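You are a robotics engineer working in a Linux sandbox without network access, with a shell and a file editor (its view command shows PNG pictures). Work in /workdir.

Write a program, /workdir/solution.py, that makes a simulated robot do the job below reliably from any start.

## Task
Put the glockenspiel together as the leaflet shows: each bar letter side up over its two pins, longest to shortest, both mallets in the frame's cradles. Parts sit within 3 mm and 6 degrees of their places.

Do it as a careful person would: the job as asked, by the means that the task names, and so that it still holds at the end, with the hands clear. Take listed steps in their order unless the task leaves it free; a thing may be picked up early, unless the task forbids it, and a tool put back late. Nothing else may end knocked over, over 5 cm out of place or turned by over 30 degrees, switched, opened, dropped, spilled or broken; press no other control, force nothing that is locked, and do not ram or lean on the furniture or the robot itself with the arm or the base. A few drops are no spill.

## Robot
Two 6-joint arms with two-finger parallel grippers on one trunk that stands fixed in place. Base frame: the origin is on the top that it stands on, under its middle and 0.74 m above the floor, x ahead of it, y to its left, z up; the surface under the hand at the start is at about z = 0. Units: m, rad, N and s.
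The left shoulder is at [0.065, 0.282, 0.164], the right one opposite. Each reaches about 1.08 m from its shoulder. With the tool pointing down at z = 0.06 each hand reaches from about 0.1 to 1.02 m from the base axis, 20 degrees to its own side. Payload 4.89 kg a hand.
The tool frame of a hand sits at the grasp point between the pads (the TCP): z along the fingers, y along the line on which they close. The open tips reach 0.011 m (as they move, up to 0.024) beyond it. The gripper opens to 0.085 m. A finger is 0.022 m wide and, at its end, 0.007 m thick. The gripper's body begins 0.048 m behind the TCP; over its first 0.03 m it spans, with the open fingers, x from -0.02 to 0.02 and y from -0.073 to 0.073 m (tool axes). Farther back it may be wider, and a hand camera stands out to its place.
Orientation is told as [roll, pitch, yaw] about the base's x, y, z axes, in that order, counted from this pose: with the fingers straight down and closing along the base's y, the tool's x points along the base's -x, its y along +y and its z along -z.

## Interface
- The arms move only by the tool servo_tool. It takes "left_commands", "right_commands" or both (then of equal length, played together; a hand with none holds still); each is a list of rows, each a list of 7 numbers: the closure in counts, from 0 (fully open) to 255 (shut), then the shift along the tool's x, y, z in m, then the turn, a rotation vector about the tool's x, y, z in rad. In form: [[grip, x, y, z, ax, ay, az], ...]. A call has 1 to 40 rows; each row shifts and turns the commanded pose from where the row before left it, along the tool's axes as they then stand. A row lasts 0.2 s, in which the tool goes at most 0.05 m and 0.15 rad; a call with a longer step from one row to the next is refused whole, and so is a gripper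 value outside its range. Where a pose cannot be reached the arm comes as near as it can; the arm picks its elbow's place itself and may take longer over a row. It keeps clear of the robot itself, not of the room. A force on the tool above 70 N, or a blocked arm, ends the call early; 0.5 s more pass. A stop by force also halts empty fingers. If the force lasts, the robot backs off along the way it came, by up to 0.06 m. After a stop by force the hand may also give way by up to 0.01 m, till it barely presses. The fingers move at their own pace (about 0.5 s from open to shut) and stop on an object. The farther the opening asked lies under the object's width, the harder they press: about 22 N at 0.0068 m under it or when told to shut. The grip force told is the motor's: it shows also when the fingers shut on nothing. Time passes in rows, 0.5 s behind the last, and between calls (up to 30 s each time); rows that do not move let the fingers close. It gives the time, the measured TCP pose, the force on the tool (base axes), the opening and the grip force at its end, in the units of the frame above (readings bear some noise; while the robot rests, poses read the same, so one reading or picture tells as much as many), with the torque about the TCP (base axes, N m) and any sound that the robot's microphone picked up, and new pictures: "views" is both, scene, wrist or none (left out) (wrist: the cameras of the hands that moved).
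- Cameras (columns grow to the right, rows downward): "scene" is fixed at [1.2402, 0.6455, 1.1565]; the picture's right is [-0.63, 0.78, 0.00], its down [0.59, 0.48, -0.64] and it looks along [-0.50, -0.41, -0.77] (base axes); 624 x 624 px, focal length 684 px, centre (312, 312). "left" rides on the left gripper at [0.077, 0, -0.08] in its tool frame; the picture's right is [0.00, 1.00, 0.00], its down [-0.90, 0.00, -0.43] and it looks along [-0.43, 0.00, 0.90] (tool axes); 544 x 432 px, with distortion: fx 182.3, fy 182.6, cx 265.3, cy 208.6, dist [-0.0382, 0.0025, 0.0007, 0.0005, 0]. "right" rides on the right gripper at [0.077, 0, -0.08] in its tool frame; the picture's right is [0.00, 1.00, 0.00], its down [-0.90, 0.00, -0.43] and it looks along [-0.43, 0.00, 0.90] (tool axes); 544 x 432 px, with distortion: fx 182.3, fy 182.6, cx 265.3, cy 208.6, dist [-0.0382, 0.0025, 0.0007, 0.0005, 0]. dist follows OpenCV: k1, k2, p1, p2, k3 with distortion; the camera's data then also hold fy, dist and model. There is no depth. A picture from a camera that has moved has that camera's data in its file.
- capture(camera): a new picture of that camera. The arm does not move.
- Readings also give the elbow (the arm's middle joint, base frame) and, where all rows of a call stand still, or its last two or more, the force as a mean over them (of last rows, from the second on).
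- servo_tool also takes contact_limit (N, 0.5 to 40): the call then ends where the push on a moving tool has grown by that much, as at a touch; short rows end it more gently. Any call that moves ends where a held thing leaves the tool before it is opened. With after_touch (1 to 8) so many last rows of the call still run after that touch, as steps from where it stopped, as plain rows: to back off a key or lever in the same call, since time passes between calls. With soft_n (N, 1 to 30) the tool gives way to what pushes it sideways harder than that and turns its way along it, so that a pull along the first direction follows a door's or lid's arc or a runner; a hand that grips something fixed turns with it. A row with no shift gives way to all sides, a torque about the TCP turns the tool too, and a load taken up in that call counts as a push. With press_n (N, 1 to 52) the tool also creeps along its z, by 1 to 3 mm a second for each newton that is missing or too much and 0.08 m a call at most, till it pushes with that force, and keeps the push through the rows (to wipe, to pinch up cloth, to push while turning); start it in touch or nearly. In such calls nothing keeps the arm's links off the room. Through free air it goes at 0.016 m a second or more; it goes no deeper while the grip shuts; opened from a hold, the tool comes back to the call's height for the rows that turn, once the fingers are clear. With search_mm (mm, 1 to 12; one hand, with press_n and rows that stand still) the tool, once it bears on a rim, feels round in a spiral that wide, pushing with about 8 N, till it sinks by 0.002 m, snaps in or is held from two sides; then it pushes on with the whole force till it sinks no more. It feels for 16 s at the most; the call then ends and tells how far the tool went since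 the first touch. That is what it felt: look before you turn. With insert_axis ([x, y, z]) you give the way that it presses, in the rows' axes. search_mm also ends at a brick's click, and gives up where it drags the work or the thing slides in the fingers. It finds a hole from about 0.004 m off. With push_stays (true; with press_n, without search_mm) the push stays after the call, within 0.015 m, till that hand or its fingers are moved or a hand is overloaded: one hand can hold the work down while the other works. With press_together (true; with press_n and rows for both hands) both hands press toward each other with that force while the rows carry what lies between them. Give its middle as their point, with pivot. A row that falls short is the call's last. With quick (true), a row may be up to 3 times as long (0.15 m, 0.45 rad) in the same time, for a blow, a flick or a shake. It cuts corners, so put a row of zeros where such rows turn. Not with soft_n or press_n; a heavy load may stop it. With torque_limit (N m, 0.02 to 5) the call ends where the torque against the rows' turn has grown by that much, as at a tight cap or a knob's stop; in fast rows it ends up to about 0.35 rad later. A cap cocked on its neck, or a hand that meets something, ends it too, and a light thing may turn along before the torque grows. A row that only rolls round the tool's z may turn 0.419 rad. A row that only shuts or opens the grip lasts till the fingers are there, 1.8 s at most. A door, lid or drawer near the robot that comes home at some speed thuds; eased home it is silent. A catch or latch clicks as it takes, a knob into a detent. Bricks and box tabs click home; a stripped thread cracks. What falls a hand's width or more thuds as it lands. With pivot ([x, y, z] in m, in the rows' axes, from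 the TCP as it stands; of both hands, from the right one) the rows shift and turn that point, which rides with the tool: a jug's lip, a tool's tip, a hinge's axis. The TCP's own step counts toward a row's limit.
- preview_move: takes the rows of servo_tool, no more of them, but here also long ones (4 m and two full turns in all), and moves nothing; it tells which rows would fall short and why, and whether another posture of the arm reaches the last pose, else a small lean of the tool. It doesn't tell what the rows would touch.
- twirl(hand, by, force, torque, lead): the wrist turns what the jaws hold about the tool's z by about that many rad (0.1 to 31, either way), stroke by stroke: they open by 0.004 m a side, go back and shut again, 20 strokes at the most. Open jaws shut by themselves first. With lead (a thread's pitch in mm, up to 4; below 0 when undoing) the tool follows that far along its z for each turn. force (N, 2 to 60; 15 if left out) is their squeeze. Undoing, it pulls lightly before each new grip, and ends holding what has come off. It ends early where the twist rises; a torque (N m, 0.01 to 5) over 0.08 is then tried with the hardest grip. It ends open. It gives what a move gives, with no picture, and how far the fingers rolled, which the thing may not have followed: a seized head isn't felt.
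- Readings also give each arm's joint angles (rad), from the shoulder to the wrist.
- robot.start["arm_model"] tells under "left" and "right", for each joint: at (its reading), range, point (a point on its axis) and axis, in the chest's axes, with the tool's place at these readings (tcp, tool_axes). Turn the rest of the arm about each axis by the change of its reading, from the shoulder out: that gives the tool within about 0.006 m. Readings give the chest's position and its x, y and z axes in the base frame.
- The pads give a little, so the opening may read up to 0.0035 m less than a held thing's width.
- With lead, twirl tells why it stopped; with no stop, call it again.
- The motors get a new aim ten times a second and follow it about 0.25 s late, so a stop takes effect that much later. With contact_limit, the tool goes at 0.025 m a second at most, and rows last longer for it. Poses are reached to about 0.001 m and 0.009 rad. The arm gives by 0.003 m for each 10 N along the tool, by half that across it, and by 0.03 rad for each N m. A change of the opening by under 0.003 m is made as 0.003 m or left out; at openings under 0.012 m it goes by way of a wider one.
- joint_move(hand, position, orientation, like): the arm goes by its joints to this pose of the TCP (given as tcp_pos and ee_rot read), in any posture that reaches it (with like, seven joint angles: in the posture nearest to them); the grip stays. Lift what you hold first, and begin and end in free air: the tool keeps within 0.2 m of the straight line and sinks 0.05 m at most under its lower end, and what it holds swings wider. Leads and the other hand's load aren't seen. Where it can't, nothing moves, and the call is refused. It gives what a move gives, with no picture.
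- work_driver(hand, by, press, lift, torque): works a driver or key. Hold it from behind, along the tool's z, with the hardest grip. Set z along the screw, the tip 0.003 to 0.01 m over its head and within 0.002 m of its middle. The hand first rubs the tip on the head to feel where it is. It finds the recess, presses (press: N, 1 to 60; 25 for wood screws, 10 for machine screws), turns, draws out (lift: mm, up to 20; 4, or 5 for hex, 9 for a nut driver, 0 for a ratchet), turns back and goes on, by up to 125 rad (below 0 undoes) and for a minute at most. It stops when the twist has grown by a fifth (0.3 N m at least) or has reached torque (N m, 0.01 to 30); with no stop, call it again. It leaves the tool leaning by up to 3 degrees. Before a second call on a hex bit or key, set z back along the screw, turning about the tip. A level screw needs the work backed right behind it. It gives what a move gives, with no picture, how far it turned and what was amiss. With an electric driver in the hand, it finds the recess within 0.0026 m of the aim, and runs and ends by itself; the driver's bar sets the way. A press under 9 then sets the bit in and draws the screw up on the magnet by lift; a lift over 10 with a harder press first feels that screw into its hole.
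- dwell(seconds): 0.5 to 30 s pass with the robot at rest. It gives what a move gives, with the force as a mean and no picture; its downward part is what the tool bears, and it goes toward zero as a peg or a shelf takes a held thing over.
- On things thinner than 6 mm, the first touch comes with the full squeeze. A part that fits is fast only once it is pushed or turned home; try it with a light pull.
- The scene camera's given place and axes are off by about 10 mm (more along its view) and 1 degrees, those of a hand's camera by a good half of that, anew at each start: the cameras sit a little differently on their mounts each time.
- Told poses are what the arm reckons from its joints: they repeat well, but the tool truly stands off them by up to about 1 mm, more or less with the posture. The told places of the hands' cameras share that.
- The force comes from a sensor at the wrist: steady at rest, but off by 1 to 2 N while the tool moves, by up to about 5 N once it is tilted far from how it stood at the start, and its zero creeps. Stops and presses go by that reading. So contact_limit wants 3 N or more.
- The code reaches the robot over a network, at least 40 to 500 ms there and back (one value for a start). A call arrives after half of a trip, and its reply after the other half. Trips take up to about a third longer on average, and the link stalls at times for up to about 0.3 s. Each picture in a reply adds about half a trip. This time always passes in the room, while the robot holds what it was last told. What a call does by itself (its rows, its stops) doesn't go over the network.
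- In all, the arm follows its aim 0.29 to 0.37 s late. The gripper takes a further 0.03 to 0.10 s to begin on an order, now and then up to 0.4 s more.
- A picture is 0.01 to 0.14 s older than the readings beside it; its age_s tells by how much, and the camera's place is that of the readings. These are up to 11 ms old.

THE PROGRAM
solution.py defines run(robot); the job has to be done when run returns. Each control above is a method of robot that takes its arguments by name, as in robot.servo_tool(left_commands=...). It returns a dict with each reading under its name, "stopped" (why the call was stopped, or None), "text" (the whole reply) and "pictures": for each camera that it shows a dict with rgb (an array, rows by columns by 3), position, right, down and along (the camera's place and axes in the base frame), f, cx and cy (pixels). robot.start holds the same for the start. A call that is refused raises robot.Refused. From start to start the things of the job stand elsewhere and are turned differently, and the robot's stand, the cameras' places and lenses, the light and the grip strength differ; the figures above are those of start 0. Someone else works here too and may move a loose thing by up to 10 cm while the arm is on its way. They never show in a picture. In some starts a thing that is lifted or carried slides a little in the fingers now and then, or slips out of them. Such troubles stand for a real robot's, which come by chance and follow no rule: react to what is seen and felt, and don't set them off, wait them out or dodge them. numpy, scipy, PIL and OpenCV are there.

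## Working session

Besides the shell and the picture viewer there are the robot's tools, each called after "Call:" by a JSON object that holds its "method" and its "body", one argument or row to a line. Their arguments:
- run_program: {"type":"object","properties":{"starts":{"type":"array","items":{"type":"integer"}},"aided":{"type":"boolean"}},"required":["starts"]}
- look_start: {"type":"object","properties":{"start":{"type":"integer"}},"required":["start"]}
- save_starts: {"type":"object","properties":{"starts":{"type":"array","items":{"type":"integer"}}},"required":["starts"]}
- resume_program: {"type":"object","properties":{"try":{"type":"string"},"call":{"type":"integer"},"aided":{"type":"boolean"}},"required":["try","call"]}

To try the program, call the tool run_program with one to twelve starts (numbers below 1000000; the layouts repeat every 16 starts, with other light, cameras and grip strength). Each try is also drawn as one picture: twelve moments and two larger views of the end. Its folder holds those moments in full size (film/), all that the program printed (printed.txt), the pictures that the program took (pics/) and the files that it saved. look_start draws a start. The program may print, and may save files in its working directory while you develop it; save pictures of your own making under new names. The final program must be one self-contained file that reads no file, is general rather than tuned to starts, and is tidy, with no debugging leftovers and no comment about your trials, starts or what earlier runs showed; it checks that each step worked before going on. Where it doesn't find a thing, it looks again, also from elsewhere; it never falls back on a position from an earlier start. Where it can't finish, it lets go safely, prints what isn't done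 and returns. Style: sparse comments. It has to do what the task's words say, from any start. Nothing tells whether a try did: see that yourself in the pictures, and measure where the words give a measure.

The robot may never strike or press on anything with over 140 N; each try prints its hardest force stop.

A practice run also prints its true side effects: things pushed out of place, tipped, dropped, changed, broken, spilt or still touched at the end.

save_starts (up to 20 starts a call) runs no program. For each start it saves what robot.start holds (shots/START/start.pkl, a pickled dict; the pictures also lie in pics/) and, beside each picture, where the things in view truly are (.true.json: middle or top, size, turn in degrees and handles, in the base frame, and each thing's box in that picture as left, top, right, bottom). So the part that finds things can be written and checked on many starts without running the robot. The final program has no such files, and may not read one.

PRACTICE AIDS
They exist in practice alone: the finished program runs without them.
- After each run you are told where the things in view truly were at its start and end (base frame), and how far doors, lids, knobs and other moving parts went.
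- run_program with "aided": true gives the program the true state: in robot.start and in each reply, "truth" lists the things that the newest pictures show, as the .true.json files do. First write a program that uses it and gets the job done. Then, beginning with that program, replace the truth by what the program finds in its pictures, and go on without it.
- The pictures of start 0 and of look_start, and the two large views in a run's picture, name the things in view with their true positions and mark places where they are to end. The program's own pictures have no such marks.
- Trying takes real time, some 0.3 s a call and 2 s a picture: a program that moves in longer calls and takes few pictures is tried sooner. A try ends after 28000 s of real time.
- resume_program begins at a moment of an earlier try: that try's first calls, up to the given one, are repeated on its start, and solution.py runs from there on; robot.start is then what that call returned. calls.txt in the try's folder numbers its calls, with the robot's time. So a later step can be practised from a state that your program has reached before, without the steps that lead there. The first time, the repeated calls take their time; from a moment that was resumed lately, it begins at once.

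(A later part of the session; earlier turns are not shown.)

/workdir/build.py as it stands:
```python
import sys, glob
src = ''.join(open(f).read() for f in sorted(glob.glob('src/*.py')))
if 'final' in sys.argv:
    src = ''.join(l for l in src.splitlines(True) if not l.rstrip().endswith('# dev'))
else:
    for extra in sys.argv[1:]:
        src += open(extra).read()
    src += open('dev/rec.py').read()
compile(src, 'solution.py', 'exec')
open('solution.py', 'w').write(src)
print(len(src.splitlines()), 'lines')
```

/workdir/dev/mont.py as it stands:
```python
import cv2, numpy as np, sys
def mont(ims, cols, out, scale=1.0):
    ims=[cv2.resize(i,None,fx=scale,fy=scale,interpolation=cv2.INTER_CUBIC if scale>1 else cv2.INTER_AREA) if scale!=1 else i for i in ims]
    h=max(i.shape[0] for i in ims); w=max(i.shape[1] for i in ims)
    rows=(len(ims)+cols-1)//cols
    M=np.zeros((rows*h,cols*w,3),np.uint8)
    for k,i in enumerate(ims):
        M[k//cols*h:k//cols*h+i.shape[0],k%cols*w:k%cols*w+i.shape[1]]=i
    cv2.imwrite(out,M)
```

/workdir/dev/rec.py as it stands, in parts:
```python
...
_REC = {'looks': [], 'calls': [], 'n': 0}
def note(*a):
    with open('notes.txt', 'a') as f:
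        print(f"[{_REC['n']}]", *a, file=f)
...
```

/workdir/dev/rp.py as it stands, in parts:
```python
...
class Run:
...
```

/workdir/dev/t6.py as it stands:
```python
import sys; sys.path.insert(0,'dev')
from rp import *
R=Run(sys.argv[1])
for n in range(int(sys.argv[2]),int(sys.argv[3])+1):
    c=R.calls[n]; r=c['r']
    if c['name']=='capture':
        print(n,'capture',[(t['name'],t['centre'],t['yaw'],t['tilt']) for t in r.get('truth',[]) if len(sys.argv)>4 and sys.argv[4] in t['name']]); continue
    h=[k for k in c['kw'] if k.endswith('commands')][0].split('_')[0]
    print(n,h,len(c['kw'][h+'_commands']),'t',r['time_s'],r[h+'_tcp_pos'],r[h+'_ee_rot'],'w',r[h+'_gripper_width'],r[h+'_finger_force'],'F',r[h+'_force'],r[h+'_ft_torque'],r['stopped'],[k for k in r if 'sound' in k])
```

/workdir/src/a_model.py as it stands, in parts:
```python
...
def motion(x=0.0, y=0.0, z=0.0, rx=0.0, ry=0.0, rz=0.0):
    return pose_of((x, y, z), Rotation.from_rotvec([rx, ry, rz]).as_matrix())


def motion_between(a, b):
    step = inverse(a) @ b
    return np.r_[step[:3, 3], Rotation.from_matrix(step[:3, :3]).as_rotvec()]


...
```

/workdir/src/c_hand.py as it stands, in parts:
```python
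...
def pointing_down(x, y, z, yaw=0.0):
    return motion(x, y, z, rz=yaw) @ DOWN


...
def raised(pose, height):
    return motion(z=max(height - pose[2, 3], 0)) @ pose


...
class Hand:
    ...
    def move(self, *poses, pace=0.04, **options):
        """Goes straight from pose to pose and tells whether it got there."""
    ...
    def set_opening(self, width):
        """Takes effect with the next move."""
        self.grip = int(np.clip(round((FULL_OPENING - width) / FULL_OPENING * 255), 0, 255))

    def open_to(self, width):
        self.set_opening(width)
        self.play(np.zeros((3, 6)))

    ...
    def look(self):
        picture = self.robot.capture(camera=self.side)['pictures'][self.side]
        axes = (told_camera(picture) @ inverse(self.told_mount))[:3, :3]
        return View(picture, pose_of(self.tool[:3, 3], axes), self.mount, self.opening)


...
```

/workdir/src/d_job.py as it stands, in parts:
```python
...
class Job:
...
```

Call:
{"method": "run_program", "body": {
  "starts": [7,8,9,10,11,12,13,14,15,16,18,20],
  "aided": true
}}

```text
start 7: the program ran to its end; ended at 477 s after 262 calls; force stops 0; side effects: glock leaflet is still touched; picture: runs/009_start7/film.png
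truly, at the start (base frame, m): glockenspiel frame middle [0.434, 0.126, 0.031], turned 96.0 degrees; long red tone bar middle [0.426, -0.208, 0.023], turned 179.0 degrees; long orange tone bar middle [0.434, 0.492, 0.023], turned -166.0 degrees; long yellow tone bar middle [0.57, -0.211, 0.023], turned 179.0 degrees; long green tone bar middle [0.574, 0.526, 0.023], turned -166.0 degrees; long teal tone bar middle [0.33, -0.207, 0.023], turned 179.0 degrees; long blue tone bar middle [0.474, -0.209, 0.023], turned 179.0 degrees; long purple tone bar middle [0.481, 0.503, 0.023], turned -166.0 degrees; short red tone bar middle [0.378, -0.208, 0.023], turned 179.0 degrees; short orange tone bar middle [0.341, 0.469, 0.023], turned -166.0 degrees; short yellow tone bar middle [0.618, -0.211, 0.023], turned 179.0 degrees; short green tone bar middle [0.388, 0.48, 0.023], turned -166.0 degrees; short teal tone bar middle [0.527, 0.515, 0.023], turned -166.0 degrees; short blue tone bar middle [0.522, -0.21, 0.023], turned 179.0 degrees; red-headed mallet middle [0.635, 0.068, 0.031], turned 83.0 degrees; red-headed mallet middle [0.598, 0.072, 0.031], turned -97.0 degrees
truly, at the end (base frame, m): glockenspiel frame middle [0.434, 0.126, 0.031], turned 96.0 degrees; long red tone bar middle [0.418, -0.058, 0.048], turned 96.0 degrees; long orange tone bar middle [0.413, -0.027, 0.048], turned 95.0 degrees; long yellow tone bar middle [0.412, 0.001, 0.048], turned 96.0 degrees; long green tone bar middle [0.408, 0.031, 0.048], turned 96.0 degrees; long teal tone bar middle [0.405, 0.063, 0.048], turned 96.0 degrees; long blue tone bar middle [0.401, 0.091, 0.048], turned 96.0 degrees; long purple tone bar middle [0.398, 0.122, 0.048], turned 96.0 degrees; short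 red tone bar middle [0.395, 0.151, 0.048], turned 96.0 degrees; short orange tone bar middle [0.391, 0.18, 0.048], turned 96.0 degrees; short yellow tone bar middle [0.389, 0.21, 0.048], turned 96.0 degrees; short green tone bar middle [0.385, 0.24, 0.048], turned 96.0 degrees; short teal tone bar middle [0.381, 0.27, 0.048], turned 96.0 degrees; short blue tone bar middle [0.379, 0.3, 0.048], turned 96.0 degrees; red-headed mallet middle [0.519, 0.134, 0.032], turned 96.0 degrees; red-headed mallet middle [0.487, 0.132, 0.032], turned -84.0 degrees
The glockenspiel is together.
cpu 32.5

start 8: the program ran to its end; ended at 450 s after 284 calls; force stops 0; side effects: none; picture: runs/009_start8/film.png
truly, at the start (base frame, m): glockenspiel frame middle [0.458, 0.046, 0.031], turned 91.0 degrees; long red tone bar middle [0.459, -0.287, 0.023], turned 175.0 degrees; long orange tone bar middle [0.379, 0.395, 0.023], turned 173.0 degrees; long yellow tone bar middle [0.602, -0.299, 0.023], turned 175.0 degrees; long green tone bar middle [0.522, 0.378, 0.023], turned 173.0 degrees; long teal tone bar middle [0.363, -0.279, 0.023], turned 175.0 degrees; long blue tone bar middle [0.507, -0.291, 0.023], turned 175.0 degrees; long purple tone bar middle [0.426, 0.39, 0.023], turned 173.0 degrees; short red tone bar middle [0.411, -0.283, 0.023], turned 175.0 degrees; short orange tone bar middle [0.283, 0.407, 0.023], turned 173.0 degrees; short yellow tone bar middle [0.65, -0.303, 0.023], turned 175.0 degrees; short green tone bar middle [0.331, 0.401, 0.023], turned 173.0 degrees; short teal tone bar middle [0.474, 0.384, 0.023], turned 173.0 degrees; short blue tone bar middle [0.554, -0.295, 0.023], turned 175.0 degrees; red-headed mallet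 middle [0.652, 0.017, 0.031], turned 87.0 degrees; red-headed mallet middle [0.615, 0.019, 0.031], turned -93.0 degrees
truly, at the end (base frame, m): glockenspiel frame middle [0.458, 0.046, 0.031], turned 91.0 degrees; long red tone bar middle [0.424, -0.136, 0.048], turned 91.0 degrees; long orange tone bar middle [0.423, -0.106, 0.048], turned 91.0 degrees; long yellow tone bar middle [0.422, -0.075, 0.048], turned 91.0 degrees; long green tone bar middle [0.422, -0.044, 0.048], turned 91.0 degrees; long teal tone bar middle [0.422, -0.016, 0.048], turned 91.0 degrees; long blue tone bar middle [0.421, 0.014, 0.048], turned 91.0 degrees; long purple tone bar middle [0.42, 0.046, 0.048], turned 90.0 degrees; short red tone bar middle [0.421, 0.075, 0.048], turned 91.0 degrees; short orange tone bar middle [0.283, 0.407, 0.023], turned 173.0 degrees; short yellow tone bar middle [0.42, 0.135, 0.048], turned 91.0 degrees; short green tone bar middle [0.42, 0.164, 0.048], turned 91.0 degrees; short teal tone bar middle [0.419, 0.194, 0.048], turned 91.0 degrees; short blue tone bar middle [0.419, 0.226, 0.048], turned 90.0 degrees; red-headed mallet middle [0.543, 0.047, 0.032], turned 91.0 degrees; red-headed mallet middle [0.512, 0.047, 0.032], turned -89.0 degrees
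Not in place: short orange bar.
cpu 30.4

start 9: the program ran to its end; ended at 478 s after 266 calls; force stops 0; side effects: none; picture: runs/009_start9/film.png
truly, at the start (base frame, m): glockenspiel frame middle [0.434, 0.077, 0.031], turned 85.0 degrees; long red tone bar middle [0.397, -0.268, 0.023], turned 179.0 degrees; long orange tone bar middle [0.358, 0.459, 0.023], turned -174.0 degrees; long yellow tone bar middle [0.541, -0.27, 0.023], turned 179.0 degrees; long green tone bar middle [0.501, 0.473, 0.023], turned -174.0 degrees; long teal tone bar middle [0.301, -0.267, 0.023], turned 179.0 degrees; long blue tone bar middle [0.445, -0.269, 0.023], turned 179.0 degrees; long purple tone bar middle [0.405, 0.464, 0.023], turned -174.0 degrees; short red tone bar middle [0.349, -0.267, 0.023], turned 179.0 degrees; short orange tone bar middle [0.262, 0.449, 0.023], turned -174.0 degrees; short yellow tone bar middle [0.589, -0.271, 0.023], turned 179.0 degrees; short green tone bar middle [0.31, 0.454, 0.023], turned -174.0 degrees; short teal tone bar middle [0.453, 0.468, 0.023], turned -174.0 degrees; short blue tone bar middle [0.493, -0.27, 0.023], turned 179.0 degrees; red-headed mallet middle [0.651, 0.086, 0.031], turned 85.0 degrees; red-headed mallet middle [0.614, 0.089, 0.031], turned -95.0 degrees
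truly, at the end (base frame, m): glockenspiel frame middle [0.434, 0.077, 0.031], turned 85.0 degrees; long red tone bar middle [0.382, -0.098, 0.048], turned 85.0 degrees; long orange tone bar middle [0.385, -0.07, 0.048], turned 84.0 degrees; long yellow tone bar middle [0.386, -0.041, 0.048], turned 85.0 degrees; long green tone bar middle [0.39, -0.01, 0.048], turned 85.0 degrees; long teal tone bar middle [0.391, 0.019, 0.048], turned 85.0 degrees; long blue tone bar middle [0.394, 0.049, 0.048], turned 85.0 degrees; long purple tone bar middle [0.397, 0.08, 0.048], turned 85.0 degrees; short red tone bar middle [0.399, 0.111, 0.048], turned 85.0 degrees; short orange tone bar middle [0.262, 0.449, 0.023], turned -174.0 degrees; short yellow tone bar middle [0.405, 0.168, 0.048], turned 85.0 degrees; short green tone bar middle [0.407, 0.198, 0.048], turned 85.0 degrees; short teal tone bar middle [0.41, 0.228, 0.048], turned 85.0 degrees; short blue tone bar middle [0.412, 0.258, 0.048], turned 85.0 degrees; red-headed mallet middle [0.518, 0.069, 0.032], turned 85.0 degrees; red-headed mallet middle [0.488, 0.072, 0.032], turned -95.0 degrees
Not in place: short orange bar.
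cpu 26.2

start 10: the program ran to its end; ended at 462 s after 272 calls; force stops 0; side effects: none; picture: runs/009_start10/film.png
truly, at the start (base frame, m): glockenspiel frame middle [0.45, -0.025, 0.031], turned 95.0 degrees; long red tone bar middle [0.415, -0.365, 0.023], turned 180.0 degrees; long orange tone bar middle [0.469, 0.377, 0.023], turned 162.0 degrees; long yellow tone bar middle [0.559, -0.366, 0.023], turned 180.0 degrees; long green tone bar middle [0.606, 0.333, 0.023], turned 162.0 degrees; long teal tone bar middle [0.319, -0.364, 0.023], turned 180.0 degrees; long blue tone bar middle [0.463, -0.366, 0.023], turned 180.0 degrees; long purple tone bar middle [0.515, 0.363, 0.023], turned 162.0 degrees; short red tone bar middle [0.367, -0.365, 0.023], turned 180.0 degrees; short orange tone bar middle [0.378, 0.406, 0.023], turned 162.0 degrees; short yellow tone bar middle [0.607, -0.367, 0.023], turned 180.0 degrees; short green tone bar middle [0.424, 0.392, 0.023], turned 162.0 degrees; short teal tone bar middle [0.561, 0.348, 0.023], turned 162.0 degrees; short blue tone bar middle [0.511, -0.366, 0.023], turned 180.0 degrees; red-headed mallet middle [0.653, -0.02, 0.031], turned 98.0 degrees; red-headed mallet middle [0.617, -0.025, 0.031], turned -82.0 degrees
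truly, at the end (base frame, m): glockenspiel frame middle [0.45, -0.025, 0.031], turned 95.0 degrees; long red tone bar middle [0.427, -0.207, 0.048], turned 95.0 degrees; long orange tone bar middle [0.425, -0.178, 0.048], turned 95.0 degrees; long yellow tone bar middle [0.423, -0.148, 0.048], turned 95.0 degrees; long green tone bar middle [0.42, -0.117, 0.048], turned 95.0 degrees; long teal tone bar middle [0.418, -0.088, 0.048], turned 95.0 degrees; long blue tone bar middle [0.415, -0.057, 0.048], turned 95.0 degrees; long purple tone bar middle [0.413, -0.029, 0.048], turned 95.0 degrees; short red tone bar middle [0.411, 0.003, 0.048], turned 95.0 degrees; short orange tone bar middle [0.408, 0.032, 0.048], turned 95.0 degrees; short yellow tone bar middle [0.406, 0.06, 0.048], turned 95.0 degrees; short green tone bar middle [0.403, 0.092, 0.048], turned 94.0 degrees; short teal tone bar middle [0.401, 0.12, 0.048], turned 95.0 degrees; short blue tone bar middle [0.398, 0.151, 0.048], turned 95.0 degrees; red-headed mallet middle [0.503, -0.021, 0.032], turned -85.0 degrees; red-headed mallet middle [0.535, -0.018, 0.032], turned 95.0 degrees
The glockenspiel is together.
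cpu 34.5

start 11: the program ran to its end; ended at 485 s after 269 calls; force stops 0; side effects: none; picture: runs/009_start11/film.png
truly, at the start (base frame, m): glockenspiel frame middle [0.441, 0.036, 0.031], turned 94.0 degrees; long red tone bar middle [0.365, -0.321, 0.023], turned 179.0 degrees; long orange tone bar middle [0.488, 0.406, 0.023], turned -174.0 degrees; long yellow tone bar middle [0.509, -0.323, 0.023], turned 179.0 degrees; long green tone bar middle [0.631, 0.421, 0.023], turned -174.0 degrees; long teal tone bar middle [0.269, -0.32, 0.023], turned 179.0 degrees; long blue tone bar middle [0.413, -0.322, 0.023], turned 179.0 degrees; long purple tone bar middle [0.536, 0.411, 0.023], turned -174.0 degrees; short red tone bar middle [0.317, -0.32, 0.023], turned 179.0 degrees; short orange tone bar middle [0.392, 0.397, 0.023], turned -174.0 degrees; short yellow tone bar middle [0.557, -0.323, 0.023], turned 179.0 degrees; short green tone bar middle [0.44, 0.401, 0.023], turned -174.0 degrees; short teal tone bar middle [0.583, 0.416, 0.023], turned -174.0 degrees; short blue tone bar middle [0.461, -0.322, 0.023], turned 179.0 degrees; red-headed mallet middle [0.637, -0.01, 0.031], turned 97.0 degrees; red-headed mallet middle [0.6, -0.014, 0.031], turned -83.0 degrees
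truly, at the end (base frame, m): glockenspiel frame middle [0.442, 0.036, 0.031], turned 94.0 degrees; long red tone bar middle [0.418, -0.147, 0.048], turned 94.0 degrees; long orange tone bar middle [0.415, -0.116, 0.048], turned 94.0 degrees; long yellow tone bar middle [0.414, -0.087, 0.048], turned 94.0 degrees; long green tone bar middle [0.411, -0.056, 0.048], turned 95.0 degrees; long teal tone bar middle [0.269, -0.32, 0.023], turned 179.0 degrees; long blue tone bar middle [0.407, 0.004, 0.048], turned 94.0 degrees; long purple tone bar middle [0.404, 0.035, 0.048], turned 94.0 degrees; short red tone bar middle [0.404, 0.062, 0.048], turned 94.0 degrees; short orange tone bar middle [0.401, 0.094, 0.048], turned 94.0 degrees; short yellow tone bar middle [0.399, 0.123, 0.048], turned 94.0 degrees; short green tone bar middle [0.396, 0.152, 0.048], turned 94.0 degrees; short teal tone bar middle [0.394, 0.182, 0.048], turned 94.0 degrees; short blue tone bar middle [0.392, 0.213, 0.048], turned 93.0 degrees; red-headed mallet middle [0.526, 0.042, 0.032], turned 94.0 degrees; red-headed mallet middle [0.6, -0.014, 0.031], turned -83.0 degrees
Not in place: long teal bar.
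cpu 26.3

start 12: the program ran to its end; ended at 476 s after 275 calls; force stops 0; side effects: none; picture: runs/009_start12/film.png
truly, at the start (base frame, m): glockenspiel frame middle [0.464, 0.073, 0.031], turned 91.0 degrees; long red tone bar middle [0.417, -0.269, 0.023], turned 180.0 degrees; long orange tone bar middle [0.369, 0.463, 0.023], turned -163.0 degrees; long yellow tone bar middle [0.561, -0.269, 0.023], turned 180.0 degrees; long green tone bar middle [0.506, 0.505, 0.023], turned -163.0 degrees; long teal tone bar middle [0.321, -0.269, 0.023], turned 180.0 degrees; long blue tone bar middle [0.465, -0.269, 0.023], turned 180.0 degrees; long purple tone bar middle [0.414, 0.477, 0.023], turned -163.0 degrees; short red tone bar middle [0.369, -0.269, 0.023], turned 180.0 degrees; short orange tone bar middle [0.277, 0.435, 0.023], turned -163.0 degrees; short yellow tone bar middle [0.609, -0.269, 0.023], turned 180.0 degrees; short green tone bar middle [0.323, 0.449, 0.023], turned -163.0 degrees; short teal tone bar middle [0.46, 0.491, 0.023], turned -163.0 degrees; short blue tone bar middle [0.513, -0.269, 0.023], turned 180.0 degrees; red-headed mallet middle [0.653, 0.049, 0.031], turned 99.0 degrees; red-headed mallet middle [0.617, 0.044, 0.031], turned -81.0 degrees
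truly, at the end (base frame, m): glockenspiel frame middle [0.464, 0.073, 0.031], turned 91.0 degrees; long red tone bar middle [0.431, -0.107, 0.048], turned 91.0 degrees; long orange tone bar middle [0.43, -0.078, 0.048], turned 91.0 degrees; long yellow tone bar middle [0.429, -0.047, 0.048], turned 91.0 degrees; long green tone bar middle [0.429, -0.018, 0.048], turned 91.0 degrees; long teal tone bar middle [0.429, 0.012, 0.048], turned 91.0 degrees; long blue tone bar middle [0.427, 0.043, 0.048], turned 91.0 degrees; long purple tone bar middle [0.428, 0.073, 0.048], turned 91.0 degrees; short red tone bar middle [0.428, 0.102, 0.048], turned 91.0 degrees; short orange tone bar middle [0.277, 0.435, 0.023], turned -163.0 degrees; short yellow tone bar middle [0.425, 0.162, 0.048], turned 91.0 degrees; short green tone bar middle [0.426, 0.193, 0.048], turned 91.0 degrees; short teal tone bar middle [0.425, 0.222, 0.048], turned 91.0 degrees; short blue tone bar middle [0.424, 0.253, 0.048], turned 91.0 degrees; red-headed mallet middle [0.549, 0.074, 0.032], turned 91.0 degrees; red-headed mallet middle [0.518, 0.074, 0.032], turned -89.0 degrees
Not in place: short orange bar.
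cpu 33.9

start 13: the program ran to its end; ended at 475 s after 256 calls; force stops 0; side effects: none; picture: runs/009_start13/film.png
truly, at the start (base frame, m): glockenspiel frame middle [0.447, -0.057, 0.031], turned 90.0 degrees; long red tone bar middle [0.432, -0.399, 0.023], turned -180.0 degrees; long orange tone bar middle [0.422, 0.299, 0.023], turned 179.0 degrees; long yellow tone bar middle [0.576, -0.399, 0.023], turned -180.0 degrees; long green tone bar middle [0.566, 0.296, 0.023], turned 179.0 degrees; long teal tone bar middle [0.336, -0.399, 0.023], turned -180.0 degrees; long blue tone bar middle [0.48, -0.399, 0.023], turned -180.0 degrees; long purple tone bar middle [0.47, 0.298, 0.023], turned 179.0 degrees; short red tone bar middle [0.384, -0.399, 0.023], turned -180.0 degrees; short orange tone bar middle [0.326, 0.3, 0.023], turned 179.0 degrees; short yellow tone bar middle [0.624, -0.399, 0.023], turned -180.0 degrees; short green tone bar middle [0.374, 0.299, 0.023], turned 179.0 degrees; short teal tone bar middle [0.518, 0.297, 0.023], turned 179.0 degrees; short blue tone bar middle [0.528, -0.399, 0.023], turned -180.0 degrees; red-headed mallet middle [0.639, -0.089, 0.031], turned 95.0 degrees; red-headed mallet middle [0.603, -0.092, 0.031], turned -85.0 degrees
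truly, at the end (base frame, m): glockenspiel frame middle [0.447, -0.057, 0.031], turned 90.0 degrees; long red tone bar middle [0.41, -0.236, 0.048], turned 90.0 degrees; long orange tone bar middle [0.411, -0.207, 0.048], turned 90.0 degrees; long yellow tone bar middle [0.41, -0.175, 0.048], turned 90.0 degrees; long green tone bar middle [0.411, -0.148, 0.048], turned 90.0 degrees; long teal tone bar middle [0.41, -0.117, 0.048], turned 90.0 degrees; long blue tone bar middle [0.41, -0.087, 0.048], turned 90.0 degrees; long purple tone bar middle [0.412, -0.057, 0.048], turned 90.0 degrees; short red tone bar middle [0.411, -0.027, 0.048], turned 90.0 degrees; short orange tone bar middle [0.412, 0.004, 0.048], turned 89.0 degrees; short yellow tone bar middle [0.412, 0.032, 0.048], turned 90.0 degrees; short green tone bar middle [0.412, 0.064, 0.048], turned 89.0 degrees; short teal tone bar middle [0.412, 0.093, 0.048], turned 89.0 degrees; short blue tone bar middle [0.411, 0.124, 0.048], turned 90.0 degrees; red-headed mallet middle [0.532, -0.057, 0.032], turned 90.0 degrees; red-headed mallet middle [0.501, -0.057, 0.032], turned -90.0 degrees
The glockenspiel is together.
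cpu 26.7

start 14: the program ran to its end; ended at 502 s after 266 calls; force stops 0; side effects: none; picture: runs/009_start14/film.png
truly, at the start (base frame, m): glockenspiel frame middle [0.438, -0.034, 0.031], turned 88.0 degrees; long red tone bar middle [0.416, -0.37, 0.023], turned -180.0 degrees; long orange tone bar middle [0.468, 0.35, 0.023], turned 180.0 degrees; long yellow tone bar middle [0.56, -0.37, 0.023], turned -180.0 degrees; long green tone bar middle [0.612, 0.349, 0.023], turned 180.0 degrees; long teal tone bar middle [0.32, -0.37, 0.023], turned -180.0 degrees; long blue tone bar middle [0.464, -0.37, 0.023], turned -180.0 degrees; long purple tone bar middle [0.516, 0.349, 0.023], turned 180.0 degrees; short red tone bar middle [0.368, -0.37, 0.023], turned -180.0 degrees; short orange tone bar middle [0.372, 0.351, 0.023], turned 180.0 degrees; short yellow tone bar middle [0.608, -0.37, 0.023], turned -180.0 degrees; short green tone bar middle [0.42, 0.35, 0.023], turned 180.0 degrees; short teal tone bar middle [0.564, 0.349, 0.023], turned 180.0 degrees; short blue tone bar middle [0.512, -0.37, 0.023], turned -180.0 degrees; red-headed mallet middle [0.638, 0.046, 0.031], turned 75.0 degrees; red-headed mallet middle [0.603, 0.055, 0.031], turned -105.0 degrees
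truly, at the end (base frame, m): glockenspiel frame middle [0.438, -0.034, 0.031], turned 88.0 degrees; long red tone bar middle [0.397, -0.214, 0.048], turned 88.0 degrees; long orange tone bar middle [0.397, -0.182, 0.048], turned 88.0 degrees; long yellow tone bar middle [0.398, -0.154, 0.048], turned 88.0 degrees; long green tone bar middle [0.399, -0.124, 0.048], turned 88.0 degrees; long teal tone bar middle [0.401, -0.092, 0.048], turned 89.0 degrees; long blue tone bar middle [0.401, -0.064, 0.048], turned 88.0 degrees; long purple tone bar middle [0.402, -0.031, 0.048], turned 88.0 degrees; short red tone bar middle [0.403, -0.002, 0.048], turned 88.0 degrees; short orange tone bar middle [0.404, 0.028, 0.048], turned 88.0 degrees; short yellow tone bar middle [0.405, 0.056, 0.048], turned 88.0 degrees; short green tone bar middle [0.405, 0.086, 0.048], turned 88.0 degrees; short teal tone bar middle [0.406, 0.116, 0.048], turned 88.0 degrees; short blue tone bar middle [0.408, 0.147, 0.048], turned 88.0 degrees; red-headed mallet middle [0.523, -0.036, 0.032], turned 88.0 degrees; red-headed mallet middle [0.492, -0.035, 0.032], turned -91.0 degrees
The glockenspiel is together.
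cpu 27.8

start 15: the program ran to its end; ended at 505 s after 260 calls; force stops 0; side effects: glock leaflet is still touched; picture: runs/009_start15/film.png
truly, at the start (base frame, m): glockenspiel frame middle [0.445, 0.032, 0.031], turned 88.0 degrees; long red tone bar middle [0.451, -0.308, 0.023], turned 174.0 degrees; long orange tone bar middle [0.476, 0.411, 0.023], turned 165.0 degrees; long yellow tone bar middle [0.595, -0.322, 0.023], turned 174.0 degrees; long green tone bar middle [0.614, 0.372, 0.023], turned 165.0 degrees; long teal tone bar middle [0.356, -0.298, 0.023], turned 174.0 degrees; long blue tone bar middle [0.499, -0.312, 0.023], turned 174.0 degrees; long purple tone bar middle [0.522, 0.398, 0.023], turned 165.0 degrees; short red tone bar middle [0.404, -0.303, 0.023], turned 174.0 degrees; short orange tone bar middle [0.383, 0.436, 0.023], turned 165.0 degrees; short yellow tone bar middle [0.643, -0.326, 0.023], turned 174.0 degrees; short green tone bar middle [0.429, 0.424, 0.023], turned 165.0 degrees; short teal tone bar middle [0.568, 0.385, 0.023], turned 165.0 degrees; short blue tone bar middle [0.547, -0.317, 0.023], turned 174.0 degrees; red-headed mallet middle [0.652, 0.101, 0.031], turned 99.0 degrees; red-headed mallet middle [0.615, 0.095, 0.031], turned -81.0 degrees
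truly, at the end (base frame, m): glockenspiel frame middle [0.445, 0.032, 0.031], turned 88.0 degrees; long red tone bar middle [0.402, -0.146, 0.048], turned 88.0 degrees; long orange tone bar middle [0.402, -0.118, 0.048], turned 88.0 degrees; long yellow tone bar middle [0.404, -0.088, 0.048], turned 88.0 degrees; long green tone bar middle [0.405, -0.058, 0.048], turned 88.0 degrees; long teal tone bar middle [0.406, -0.028, 0.048], turned 87.0 degrees; long blue tone bar middle [0.407, 0.002, 0.048], turned 88.0 degrees; long purple tone bar middle [0.408, 0.033, 0.048], turned 88.0 degrees; short red tone bar middle [0.409, 0.062, 0.048], turned 88.0 degrees; short orange tone bar middle [0.411, 0.093, 0.048], turned 88.0 degrees; short yellow tone bar middle [0.411, 0.123, 0.048], turned 88.0 degrees; short green tone bar middle [0.413, 0.153, 0.048], turned 87.0 degrees; short teal tone bar middle [0.414, 0.182, 0.048], turned 88.0 degrees; short blue tone bar middle [0.416, 0.213, 0.048], turned 88.0 degrees; red-headed mallet middle [0.529, 0.028, 0.032], turned 88.0 degrees; red-headed mallet middle [0.499, 0.03, 0.032], turned -92.0 degrees
The glockenspiel is together.
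cpu 32.8

start 16: the program ran to its end; ended at 444 s after 255 calls; force stops 0; side effects: none; picture: runs/009_start16/film.png
truly, at the start (base frame, m): glockenspiel frame middle [0.464, 0.093, 0.031], turned 90.0 degrees; long red tone bar middle [0.451, -0.264, 0.023], turned -175.0 degrees; long orange tone bar middle [0.441, 0.467, 0.023], turned 176.0 degrees; long yellow tone bar middle [0.595, -0.251, 0.023], turned -175.0 degrees; long green tone bar middle [0.584, 0.457, 0.023], turned 176.0 degrees; long teal tone bar middle [0.356, -0.272, 0.023], turned -175.0 degrees; long blue tone bar middle [0.499, -0.26, 0.023], turned -175.0 degrees; long purple tone bar middle [0.488, 0.463, 0.023], turned 176.0 degrees; short red tone bar middle [0.404, -0.268, 0.023], turned -175.0 degrees; short orange tone bar middle [0.345, 0.474, 0.023], turned 176.0 degrees; short yellow tone bar middle [0.643, -0.247, 0.023], turned -175.0 degrees; short green tone bar middle [0.393, 0.47, 0.023], turned 176.0 degrees; short teal tone bar middle [0.536, 0.46, 0.023], turned 176.0 degrees; short blue tone bar middle [0.547, -0.256, 0.023], turned -175.0 degrees; red-headed mallet middle [0.638, 0.086, 0.031], turned 96.0 degrees; red-headed mallet middle [0.601, 0.083, 0.031], turned -84.0 degrees
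truly, at the end (base frame, m): glockenspiel frame middle [0.464, 0.093, 0.031], turned 90.0 degrees; long red tone bar middle [0.429, -0.088, 0.048], turned 91.0 degrees; long orange tone bar middle [0.428, -0.057, 0.048], turned 91.0 degrees; long yellow tone bar middle [0.428, -0.028, 0.048], turned 90.0 degrees; long green tone bar middle [0.428, 0.002, 0.048], turned 90.0 degrees; long teal tone bar middle [0.428, 0.032, 0.048], turned 90.0 degrees; long blue tone bar middle [0.426, 0.062, 0.048], turned 90.0 degrees; long purple tone bar middle [0.427, 0.092, 0.048], turned 90.0 degrees; short red tone bar middle [0.427, 0.124, 0.048], turned 90.0 degrees; short orange tone bar middle [0.427, 0.152, 0.048], turned 90.0 degrees; short yellow tone bar middle [0.427, 0.182, 0.048], turned 90.0 degrees; short green tone bar middle [0.427, 0.212, 0.048], turned 90.0 degrees; short teal tone bar middle [0.426, 0.242, 0.048], turned 90.0 degrees; short blue tone bar middle [0.426, 0.273, 0.048], turned 90.0 degrees; red-headed mallet middle [0.549, 0.093, 0.032], turned 90.0 degrees; red-headed mallet middle [0.518, 0.093, 0.032], turned -90.0 degrees
The glockenspiel is together.
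cpu 26.1

start 18: the program ran to its end; ended at 432 s after 263 calls; force stops 0; side effects: none; picture: runs/009_start18/film.png
truly, at the start (base frame, m): glockenspiel frame middle [0.449, 0.015, 0.031], turned 89.0 degrees; long red tone bar middle [0.456, -0.318, 0.023], turned -179.0 degrees; long orange tone bar middle [0.41, 0.386, 0.023], turned 180.0 degrees; long yellow tone bar middle [0.6, -0.316, 0.023], turned -179.0 degrees; long green tone bar middle [0.554, 0.386, 0.023], turned 180.0 degrees; long teal tone bar middle [0.36, -0.32, 0.023], turned -179.0 degrees; long blue tone bar middle [0.504, -0.318, 0.023], turned -179.0 degrees; long purple tone bar middle [0.458, 0.386, 0.023], turned 180.0 degrees; short red tone bar middle [0.408, -0.319, 0.023], turned -179.0 degrees; short orange tone bar middle [0.314, 0.387, 0.023], turned 180.0 degrees; short yellow tone bar middle [0.648, -0.315, 0.023], turned -179.0 degrees; short green tone bar middle [0.362, 0.387, 0.023], turned 180.0 degrees; short teal tone bar middle [0.506, 0.386, 0.023], turned 180.0 degrees; short blue tone bar middle [0.552, -0.317, 0.023], turned -179.0 degrees; red-headed mallet middle [0.651, 0.045, 0.031], turned 95.0 degrees; red-headed mallet middle [0.614, 0.043, 0.031], turned -85.0 degrees
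truly, at the end (base frame, m): glockenspiel frame middle [0.449, 0.015, 0.031], turned 89.0 degrees; long red tone bar middle [0.41, -0.165, 0.048], turned 89.0 degrees; long orange tone bar middle [0.411, -0.134, 0.048], turned 90.0 degrees; long yellow tone bar middle [0.411, -0.105, 0.048], turned 90.0 degrees; long green tone bar middle [0.41, -0.076, 0.048], turned 89.0 degrees; long teal tone bar middle [0.412, -0.046, 0.048], turned 89.0 degrees; long blue tone bar middle [0.411, -0.015, 0.048], turned 89.0 degrees; long purple tone bar middle [0.412, 0.016, 0.048], turned 90.0 degrees; short red tone bar middle [0.413, 0.044, 0.048], turned 89.0 degrees; short orange tone bar middle [0.413, 0.075, 0.048], turned 89.0 degrees; short yellow tone bar middle [0.413, 0.105, 0.048], turned 89.0 degrees; short green tone bar middle [0.414, 0.134, 0.048], turned 89.0 degrees; short teal tone bar middle [0.415, 0.166, 0.048], turned 89.0 degrees; short blue tone bar middle [0.414, 0.195, 0.048], turned 89.0 degrees; red-headed mallet middle [0.534, 0.014, 0.032], turned 89.0 degrees; red-headed mallet middle [0.502, 0.015, 0.032], turned -91.0 degrees
The glockenspiel is together.
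cpu 27.0

start 20: the program ran to its end; ended at 468 s after 256 calls; force stops 0; side effects: none; picture: runs/009_start20/film.png
truly, at the start (base frame, m): glockenspiel frame middle [0.438, 0.115, 0.031], turned 91.0 degrees; long red tone bar middle [0.44, -0.208, 0.023], turned 180.0 degrees; long orange tone bar middle [0.43, 0.52, 0.023], turned 162.0 degrees; long yellow tone bar middle [0.584, -0.208, 0.023], turned 180.0 degrees; long green tone bar middle [0.567, 0.476, 0.023], turned 162.0 degrees; long teal tone bar middle [0.344, -0.208, 0.023], turned 180.0 degrees; long blue tone bar middle [0.488, -0.208, 0.023], turned 180.0 degrees; long purple tone bar middle [0.476, 0.506, 0.023], turned 162.0 degrees; short red tone bar middle [0.392, -0.208, 0.023], turned 180.0 degrees; short orange tone bar middle [0.338, 0.55, 0.023], turned 162.0 degrees; short yellow tone bar middle [0.632, -0.208, 0.023], turned 180.0 degrees; short green tone bar middle [0.384, 0.535, 0.023], turned 162.0 degrees; short teal tone bar middle [0.521, 0.491, 0.023], turned 162.0 degrees; short blue tone bar middle [0.536, -0.208, 0.023], turned 180.0 degrees; red-headed mallet middle [0.63, 0.095, 0.031], turned 89.0 degrees; red-headed mallet middle [0.593, 0.096, 0.031], turned -91.0 degrees
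truly, at the end (base frame, m): glockenspiel frame middle [0.438, 0.115, 0.031], turned 91.0 degrees; long red tone bar middle [0.404, -0.067, 0.048], turned 91.0 degrees; long orange tone bar middle [0.404, -0.037, 0.048], turned 91.0 degrees; long yellow tone bar middle [0.403, -0.006, 0.048], turned 91.0 degrees; long green tone bar middle [0.404, 0.023, 0.048], turned 91.0 degrees; long teal tone bar middle [0.402, 0.053, 0.048], turned 91.0 degrees; long blue tone bar middle [0.402, 0.085, 0.048], turned 91.0 degrees; long purple tone bar middle [0.401, 0.113, 0.048], turned 91.0 degrees; short red tone bar middle [0.401, 0.144, 0.048], turned 91.0 degrees; short orange tone bar middle [0.4, 0.173, 0.048], turned 91.0 degrees; short yellow tone bar middle [0.4, 0.204, 0.048], turned 91.0 degrees; short green tone bar middle [0.399, 0.234, 0.048], turned 91.0 degrees; short teal tone bar middle [0.4, 0.263, 0.048], turned 91.0 degrees; short blue tone bar middle [0.399, 0.294, 0.048], turned 91.0 degrees; red-headed mallet middle [0.523, 0.116, 0.032], turned 91.0 degrees; red-headed mallet middle [0.492, 0.115, 0.032], turned -89.0 degrees
The glockenspiel is together.
cpu 29.4
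```

```bash
cd /workdir; python dev/ev.py 9:7 9:8 9:9 9:10 9:11 9:12 9:13 9:14 9:15 9:16 9:18 9:20 | sed 's/runs.009_//' | awk '/==/{printf "\n%s: ",$2;next} /LOST/{printf "%s | ",$0;next} {n=split($0,a,"-> "); if(n>1) printf "%s %s %s | ",$1,$3,a[2]; else printf "%s | ",$0}' | sed 's/  */ /g' | cut -c1-700; echo; grep -h "short orange" runs/009_start8/notes.txt | cut -c1-150 | head -5;  grep -h "mallet" runs/009_start11/notes.txt | cut -c1-130 | head -12
```

```text
start7: 71 green [0.407 0.033 0.071] yaw 96.0 tilt 0 [0.068, 0.075] | 204 blue [0.38 0.3 0.07] yaw 96.0 tilt 0 [0.067, 0.073] | 253 mallet [0.519, 0.136, 0.06] 96.0 [0.045, 0.075] | 
start8: 180 green [0.418 0.165 0.063] yaw 91.0 tilt 0 [0.06, 0.066] | 196 teal [0.418 0.196 0.071] yaw 91.0 tilt 0 [0.068, 0.074] | 275 mallet [0.543, 0.047, 0.06] 91.0 [0.045, 0.075] | 
start9: 257 mallet [0.518, 0.069, 0.06] 86.0 [0.045, 0.076] | 
start10: 25 LOST right stopped in row 4 ( of 16 [0.4173, -0.3423, 0.1102] 1.35 t 70.4 | 127 purple [ 0.411 -0.029 0.071] yaw 94.0 tilt 0 [0.068, 0.075] | 142 red [0.411 0.002 0.071] yaw 95.0 tilt 1 [0.067, 0.074] | 187 green [0.405 0.091 0.063] yaw 95.0 tilt 1 [0.06, 0.067] | 
start11: 
start12: 
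start13: 
start14: 71 green [ 0.398 -0.123 0.071] yaw 89.0 tilt 0 [0.068, 0.075] | 145 orange [0.404 0.027 0.071] yaw 88.0 tilt 1 [0.067, 0.075] | 
start15: 115 purple [0.409 0.033 0.071] yaw 88.0 tilt 1 [0.067, 0.075] | 
start16: 145 orange [0.427 0.153 0.071] yaw 90.0 tilt 1 [0.068, 0.075] | 
start18: 
start20: 

[136] short orange bar
[138]   examine short orange bar 1.0 [-0.3 -0.5 -0.2  1.4 -2.5 -4.5] {'side': (48, 48), 'end': (14, 14), 'hole': (16, 16), 'other hole': (16, 16)}
[143]   examine short orange bar 1.0 [-0.7  0.4 -0.6 -1.  -1.9  0.8] {'side': (48, 48), 'end': (14, 14), 'hole': (16, 16), 'other hole': (16, 16)}
[148]   examine short orange bar 1.0 [-0.1 -0.5 -0.5  0.   6.1 -1.1] {'side': (48, 48), 'end': (14, 14), 'hole': (16, 16), 'other hole': (16, 16)}
[153]   examine short orange bar 1.0 [0.4 0.1 0.6 0.6 1.  1.7] {'side': (48, 48), 'end': (12, 14), 'hole': (16, 16), 'other hole': (16, 16)}
[216] inner mallet
[220]   examine inner mallet 0.53 [-1.2  0.6 11.6  0.   0.5 -3.2] {'head': (9, 26), 'shaft': (69, 118)}
[224]   examine inner mallet 1.0 [ 0.  -0.4  0.7  0.  -0.5  2.3] {'head': (26, 26), 'shaft': (77, 124)}
[239]   examine inner mallet 0.96 [ 0.5  0.2  0.2  0.  -0.1  6.3] {'head': (26, 26), 'shaft': (64, 124)}
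[239] outer mallet
[243]   examine outer mallet 0.0 [  5.   -1.8 -16.5   0.    0.1  -9.6] {'head': (2, 26), 'shaft': (62, 130)}
[245]   search outer mallet [array([0.491, 0.036, 0.016]), array([ 0.605, -0.016,  0.026])]
[249]   examine outer mallet 0.68 [-3.1 -0.3 15.  -0.  -0.5 -3.8] {'head': (15, 26), 'shaft': (62, 114)}
[253]   examine outer mallet 0.87 [ 0.4 -1.5 -0.6  0.  -1.7 15.5] {'head': (26, 26), 'shaft': (43, 124)}
[268]   examine outer mallet 0.93 [-0.4  0.8 -0.2  0.   0.5 -5.6] {'head': (26, 26), 'shaft': (58, 124)}
```

```bash
cd /workdir; sed -n '/short orange bar$/,+8p' runs/009_start8/notes.txt | cut -c1-170; python dev/t6.py 9:8 137 141 | cut -c1-200; python - <<'EOF'
import sys; sys.path.insert(0,'dev')
from rp import *
print(Run('9:8').calls[140]['r']['text'][-900:])
for k in ('9:7','9:15','9:16'):
    r=list(Run(k).calls.values())[-1]['r']; print(k,r['left_joint angles'],r['left_elbow'],r['right_joint angles'],r['right_elbow'],r['left_tcp_pos'],r['right_tcp_pos'])
import glob
ims=[cv2.imread(sorted(glob.glob(f'runs/009_start{s}/film/*'))[i]) for s,i in ((7,-1),(15,-1))]
print(sorted(glob.glob(f'runs/009_start7/film/*'))[-4:])
mont(ims,2,'v/a.png',1.2)
EOF
```

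```text
[136] short orange bar
[138]   examine short orange bar 1.0 [-0.3 -0.5 -0.2  1.4 -2.5 -4.5] {'side': (48, 48), 'end': (14, 14), 'hole': (16, 16), 'other hole': (16, 16)}
[138]   home? [ 131.3 -303.5  -23.9   10.9   -1.4 1433.8]
[140]   blocked 0.016270051651744014
[143]   examine short orange bar 1.0 [-0.7  0.4 -0.6 -1.  -1.9  0.8] {'side': (48, 48), 'end': (14, 14), 'hole': (16, 16), 'other hole': (16, 16)}
[143]   home? [ 130.9 -304.2  -24.5   11.4   -3.7 1434.6]
[145]   blocked 0.017570770165347062
[148]   examine short orange bar 1.0 [-0.1 -0.5 -0.5  0.   6.1 -1.1] {'side': (48, 48), 'end': (14, 14), 'hole': (16, 16), 'other hole': (16, 16)}
[148]   home? [ 131.3 -304.3  -25.     7.1    1.3 1433.6]
137 left 18 t 244.9 [0.2835, 0.4059, 0.0848] [-0.005, 0.002, 1.456] w 0.0356 0.0 F [0.6, 0.3, 0.4] [-0.05, 0.07, 0.03] None []
138 capture []
139 left 3 t 246.3 [0.2844, 0.4071, 0.0611] [0.002, -0.003, 1.447] w 0.0356 0.1 F [0.3, -0.3, 0.1] [0.04, 0.06, 0.01] None []
140 left 8 t 247.6 [0.2846, 0.4069, 0.0533] [0.002, -0.003, 1.447] w 0.0356 0.1 F [0.2, 0.3, 0.6] [-0.06, 0.05, 0.02] None []
141 left 2 t 248.6 [0.2842, 0.4069, 0.0832] [0.002, -0.003, 1.447] w 0.036 0.2 F [0.0, -0.2, -0.2] [0.03, -0.01, -0.03] None []
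: 247.6
left_tcp_pos: [0.2846, 0.4069, 0.0533]
left_ee_rot: [0.002, -0.003, 1.447]
left_force: [0.2, 0.3, 0.6]
left_ft_torque: [-0.06, 0.05, 0.02]
left_gripper_width: 0.0356
left_finger_force: 0.1
left_joint angles: [-0.574, -0.62, 0.0, 2.77, 2.152, 1.574, 0.871]
left_elbow: [-0.1429, 0.28, 0.5099]
left hand out of reach, approached as far as the arm can: row 3 (row 3: the arm would meet the robot's body; short by 0.003 m and 0.0 rad)
right_tcp_pos: [0.4209, 0.0756, 0.1095]
right_ee_rot: [0.0, 0.0, 0.019]
right_force: [0.4, 0.1, -0.2]
right_ft_torque: [-0.01, 0.06, -0.01]
right_gripper_width: 0.036
right_finger_force: 0.2
right_joint angles: [0.721, 0.394, 0.0, 1.724, 2.121, 1.571, 0.702]
right_elbow: [0.178, -0.3069, 0.556]
left joints allow a turn about the tool's z of: [0.349, -2.094]
chest position: [0.0, 0.0001, 0.1643]
chest axes: [[1.0, 0.0, 0.0], [0.0, 1.0, 0.0], [0.0, 0.0, 1.0]]
9:7 [-0.672, -0.176, 0.0, 2.11, 1.934, 1.573, -0.672] [0.006, 0.3682, 0.5818] [-0.677, -0.176, 0.0, 2.11, 1.932, 1.569, -0.677] [0.0059, -0.3679, 0.582] [0.4497, 0.5598, 0.2011] [0.4495, -0.5606, 0.201]
9:15 [-0.674, -0.175, 0.0, 2.114, 1.939, 1.569, -0.674] [0.0069, 0.369, 0.5831] [-0.668, -0.173, 0.0, 2.107, 1.932, 1.576, -0.672] [0.007, -0.3688, 0.5831] [0.4501, 0.5603, 0.1995] [0.4503, -0.5593, 0.2008]
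9:16 [-0.67, -0.173, 0.0, 2.11, 1.937, 1.574, -0.674] [0.0071, 0.3691, 0.5829] [-0.67, -0.176, 0.0, 2.107, 1.929, 1.576, -0.672] [0.006, -0.3681, 0.582] [0.4505, 0.5601, 0.1997] [0.4496, -0.5599, 0.2025]
['runs/009_start7/film/08_273s.png', 'runs/009_start7/film/09_320s.png', 'runs/009_start7/film/10_399s.png', 'runs/009_start7/film/11_477s.png']
```

View /workdir/v/a.png

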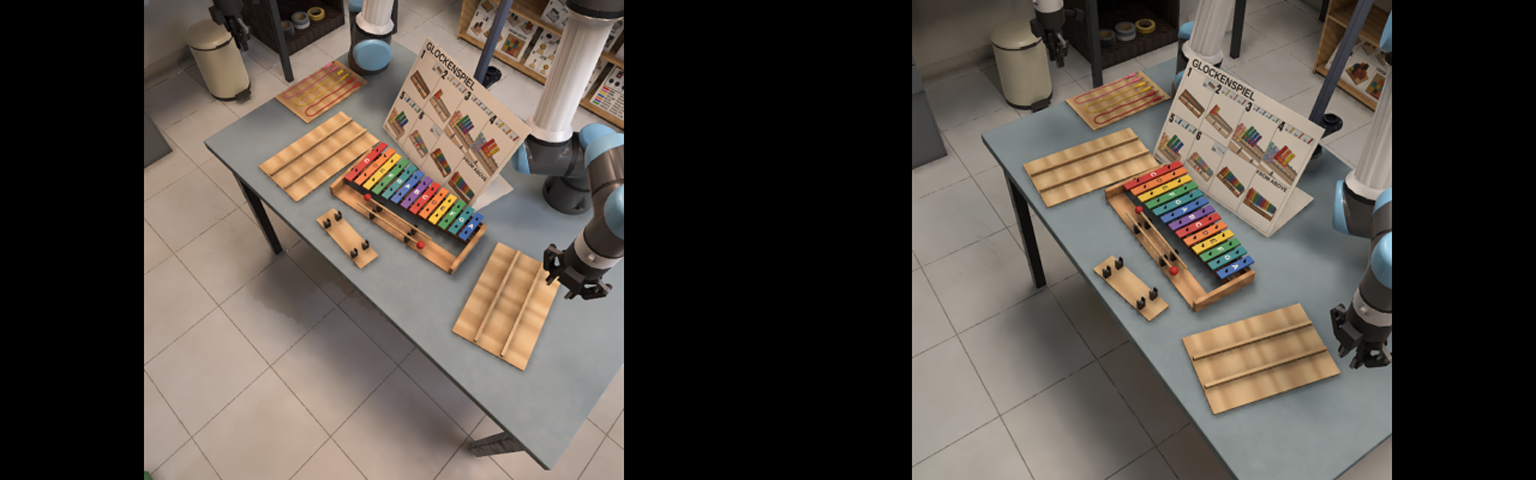

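```bash
cd /workdir; cat > dev/x1.py <<'EOF'


def run(robot):
    job = Job(robot)
    L, R = job.left, job.right
    def pv(hand, *poses):
        rows = [[hand.grip, *map(float, motion_between(a, b))] for a, b in zip((hand.aim, *poses), poses)]
        return robot.preview_move(**{hand.side + '_commands': rows})
    L.open_to(0.036); R.open_to(0.036)
    first = True
    for hand, x, y, yaw in ((L, 0.283, 0.407, 83), (L, 0.262, 0.449, 96), (R, 0.269, -0.32, 89), (L, 0.25, 0.33, 90)):
        out = []
        for lean in (0, 10, 20, 30, -10, -20, -30):
            g = motion(x, y, 0.012, rz=np.radians(yaw - 180)) @ motion(rx=np.pi) @ motion(ry=np.radians(lean)) @ motion(z=-0.024)
            r = pv(hand, raised(g, 0.11), g)
            if first or (lean == 20 and x == 0.283):
                note({k: v for k, v in r.items() if k != 'pictures'}); first = False
            out.append((lean, r['text'][-70:] if 'short' in r['text'] else 'ok'))
        note(hand.side, x, y, [o[0] for o in out if o[1] == 'ok'])
    note([(j['range']) for j in robot.start['arm_model']['left']['joints']] if 'joints' in robot.start['arm_model']['left'] else robot.start['arm_model']['left'])
    # handover, empty
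    bar = motion(0.56, 0.05, 0.2, rz=np.pi)
    a = bar @ motion(rx=np.pi / 2) @ motion(-0.016, 0, 0.013, rx=np.pi)
    b = bar @ motion(rx=-np.pi / 2) @ motion(0.016, 0, 0.013, rx=np.pi)
    if a[1, 2] > 0: a, b = b, a
    note(np.round(a, 2), np.round(b, 2))
    L.set_opening(0.022)
    note(L.move(pointing_down(0.56, 0.2, 0.22), a), L.tool[:3, 3])
    note(R.move(pointing_down(0.56, -0.2, 0.22), b @ motion(z=-0.06)), R.tool[:3, 3])
    R.look()
    note(R.move(b, pace=0.005, contact_limit=5), R.tool[:3, 3], b[:3, 3])
    R.look(); robot._r.capture(camera='scene')
    note(_REC['calls'][-2]['r']['text'])
EOF
python build.py dev/x1.py
```

```text
930 lines
```

Call:
{"method": "run_program", "body": {
  "starts": [8],
  "aided": true
}}

```text
start 8: the program ran to its end; ended at 17 s after 36 calls; force stops 0; side effects: glock leaflet is still touched; picture: runs/010_start8/film.png
truly, at the start (base frame, m): glockenspiel frame middle [0.458, 0.046, 0.031], turned 91.0 degrees; long red tone bar middle [0.459, -0.287, 0.023], turned 175.0 degrees; long orange tone bar middle [0.379, 0.395, 0.023], turned 173.0 degrees; long yellow tone bar middle [0.602, -0.299, 0.023], turned 175.0 degrees; long green tone bar middle [0.522, 0.378, 0.023], turned 173.0 degrees; long teal tone bar middle [0.363, -0.279, 0.023], turned 175.0 degrees; long blue tone bar middle [0.507, -0.291, 0.023], turned 175.0 degrees; long purple tone bar middle [0.426, 0.39, 0.023], turned 173.0 degrees; short red tone bar middle [0.411, -0.283, 0.023], turned 175.0 degrees; short orange tone bar middle [0.283, 0.407, 0.023], turned 173.0 degrees; short yellow tone bar middle [0.65, -0.303, 0.023], turned 175.0 degrees; short green tone bar middle [0.331, 0.401, 0.023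], turned 173.0 degrees; short teal tone bar middle [0.474, 0.384, 0.023], turned 173.0 degrees; short blue tone bar middle [0.554, -0.295, 0.023], turned 175.0 degrees; red-headed mallet middle [0.652, 0.017, 0.031], turned 87.0 degrees; red-headed mallet middle [0.615, 0.019, 0.031], turned -93.0 degrees
truly, at the end (base frame, m): glockenspiel frame middle [0.458, 0.046, 0.031], turned 91.0 degrees; long red tone bar middle [0.459, -0.287, 0.023], turned 175.0 degrees; long orange tone bar middle [0.379, 0.395, 0.023], turned 173.0 degrees; long yellow tone bar middle [0.602, -0.299, 0.023], turned 175.0 degrees; long green tone bar middle [0.522, 0.378, 0.023], turned 173.0 degrees; long teal tone bar middle [0.363, -0.279, 0.023], turned 175.0 degrees; long blue tone bar middle [0.507, -0.291, 0.023], turned 175.0 degrees; long purple tone bar middle [0.426, 0.39, 0.023], turned 173.0 degrees; short red tone bar middle [0.411, -0.283, 0.023], turned 175.0 degrees; short orange tone bar middle [0.283, 0.407, 0.023], turned 173.0 degrees; short yellow tone bar middle [0.65, -0.303, 0.023], turned 175.0 degrees; short green tone bar middle [0.331, 0.401, 0.023], turned 173.0 degrees; short teal tone bar middle [0.474, 0.384, 0.023], turned 173.0 degrees; short blue tone bar middle [0.554, -0.295, 0.023], turned 175.0 degrees; red-headed mallet middle [0.652, 0.017, 0.031], turned 87.0 degrees; red-headed mallet middle [0.615, 0.019, 0.031], turned -93.0 degrees
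cpu 0.1
```

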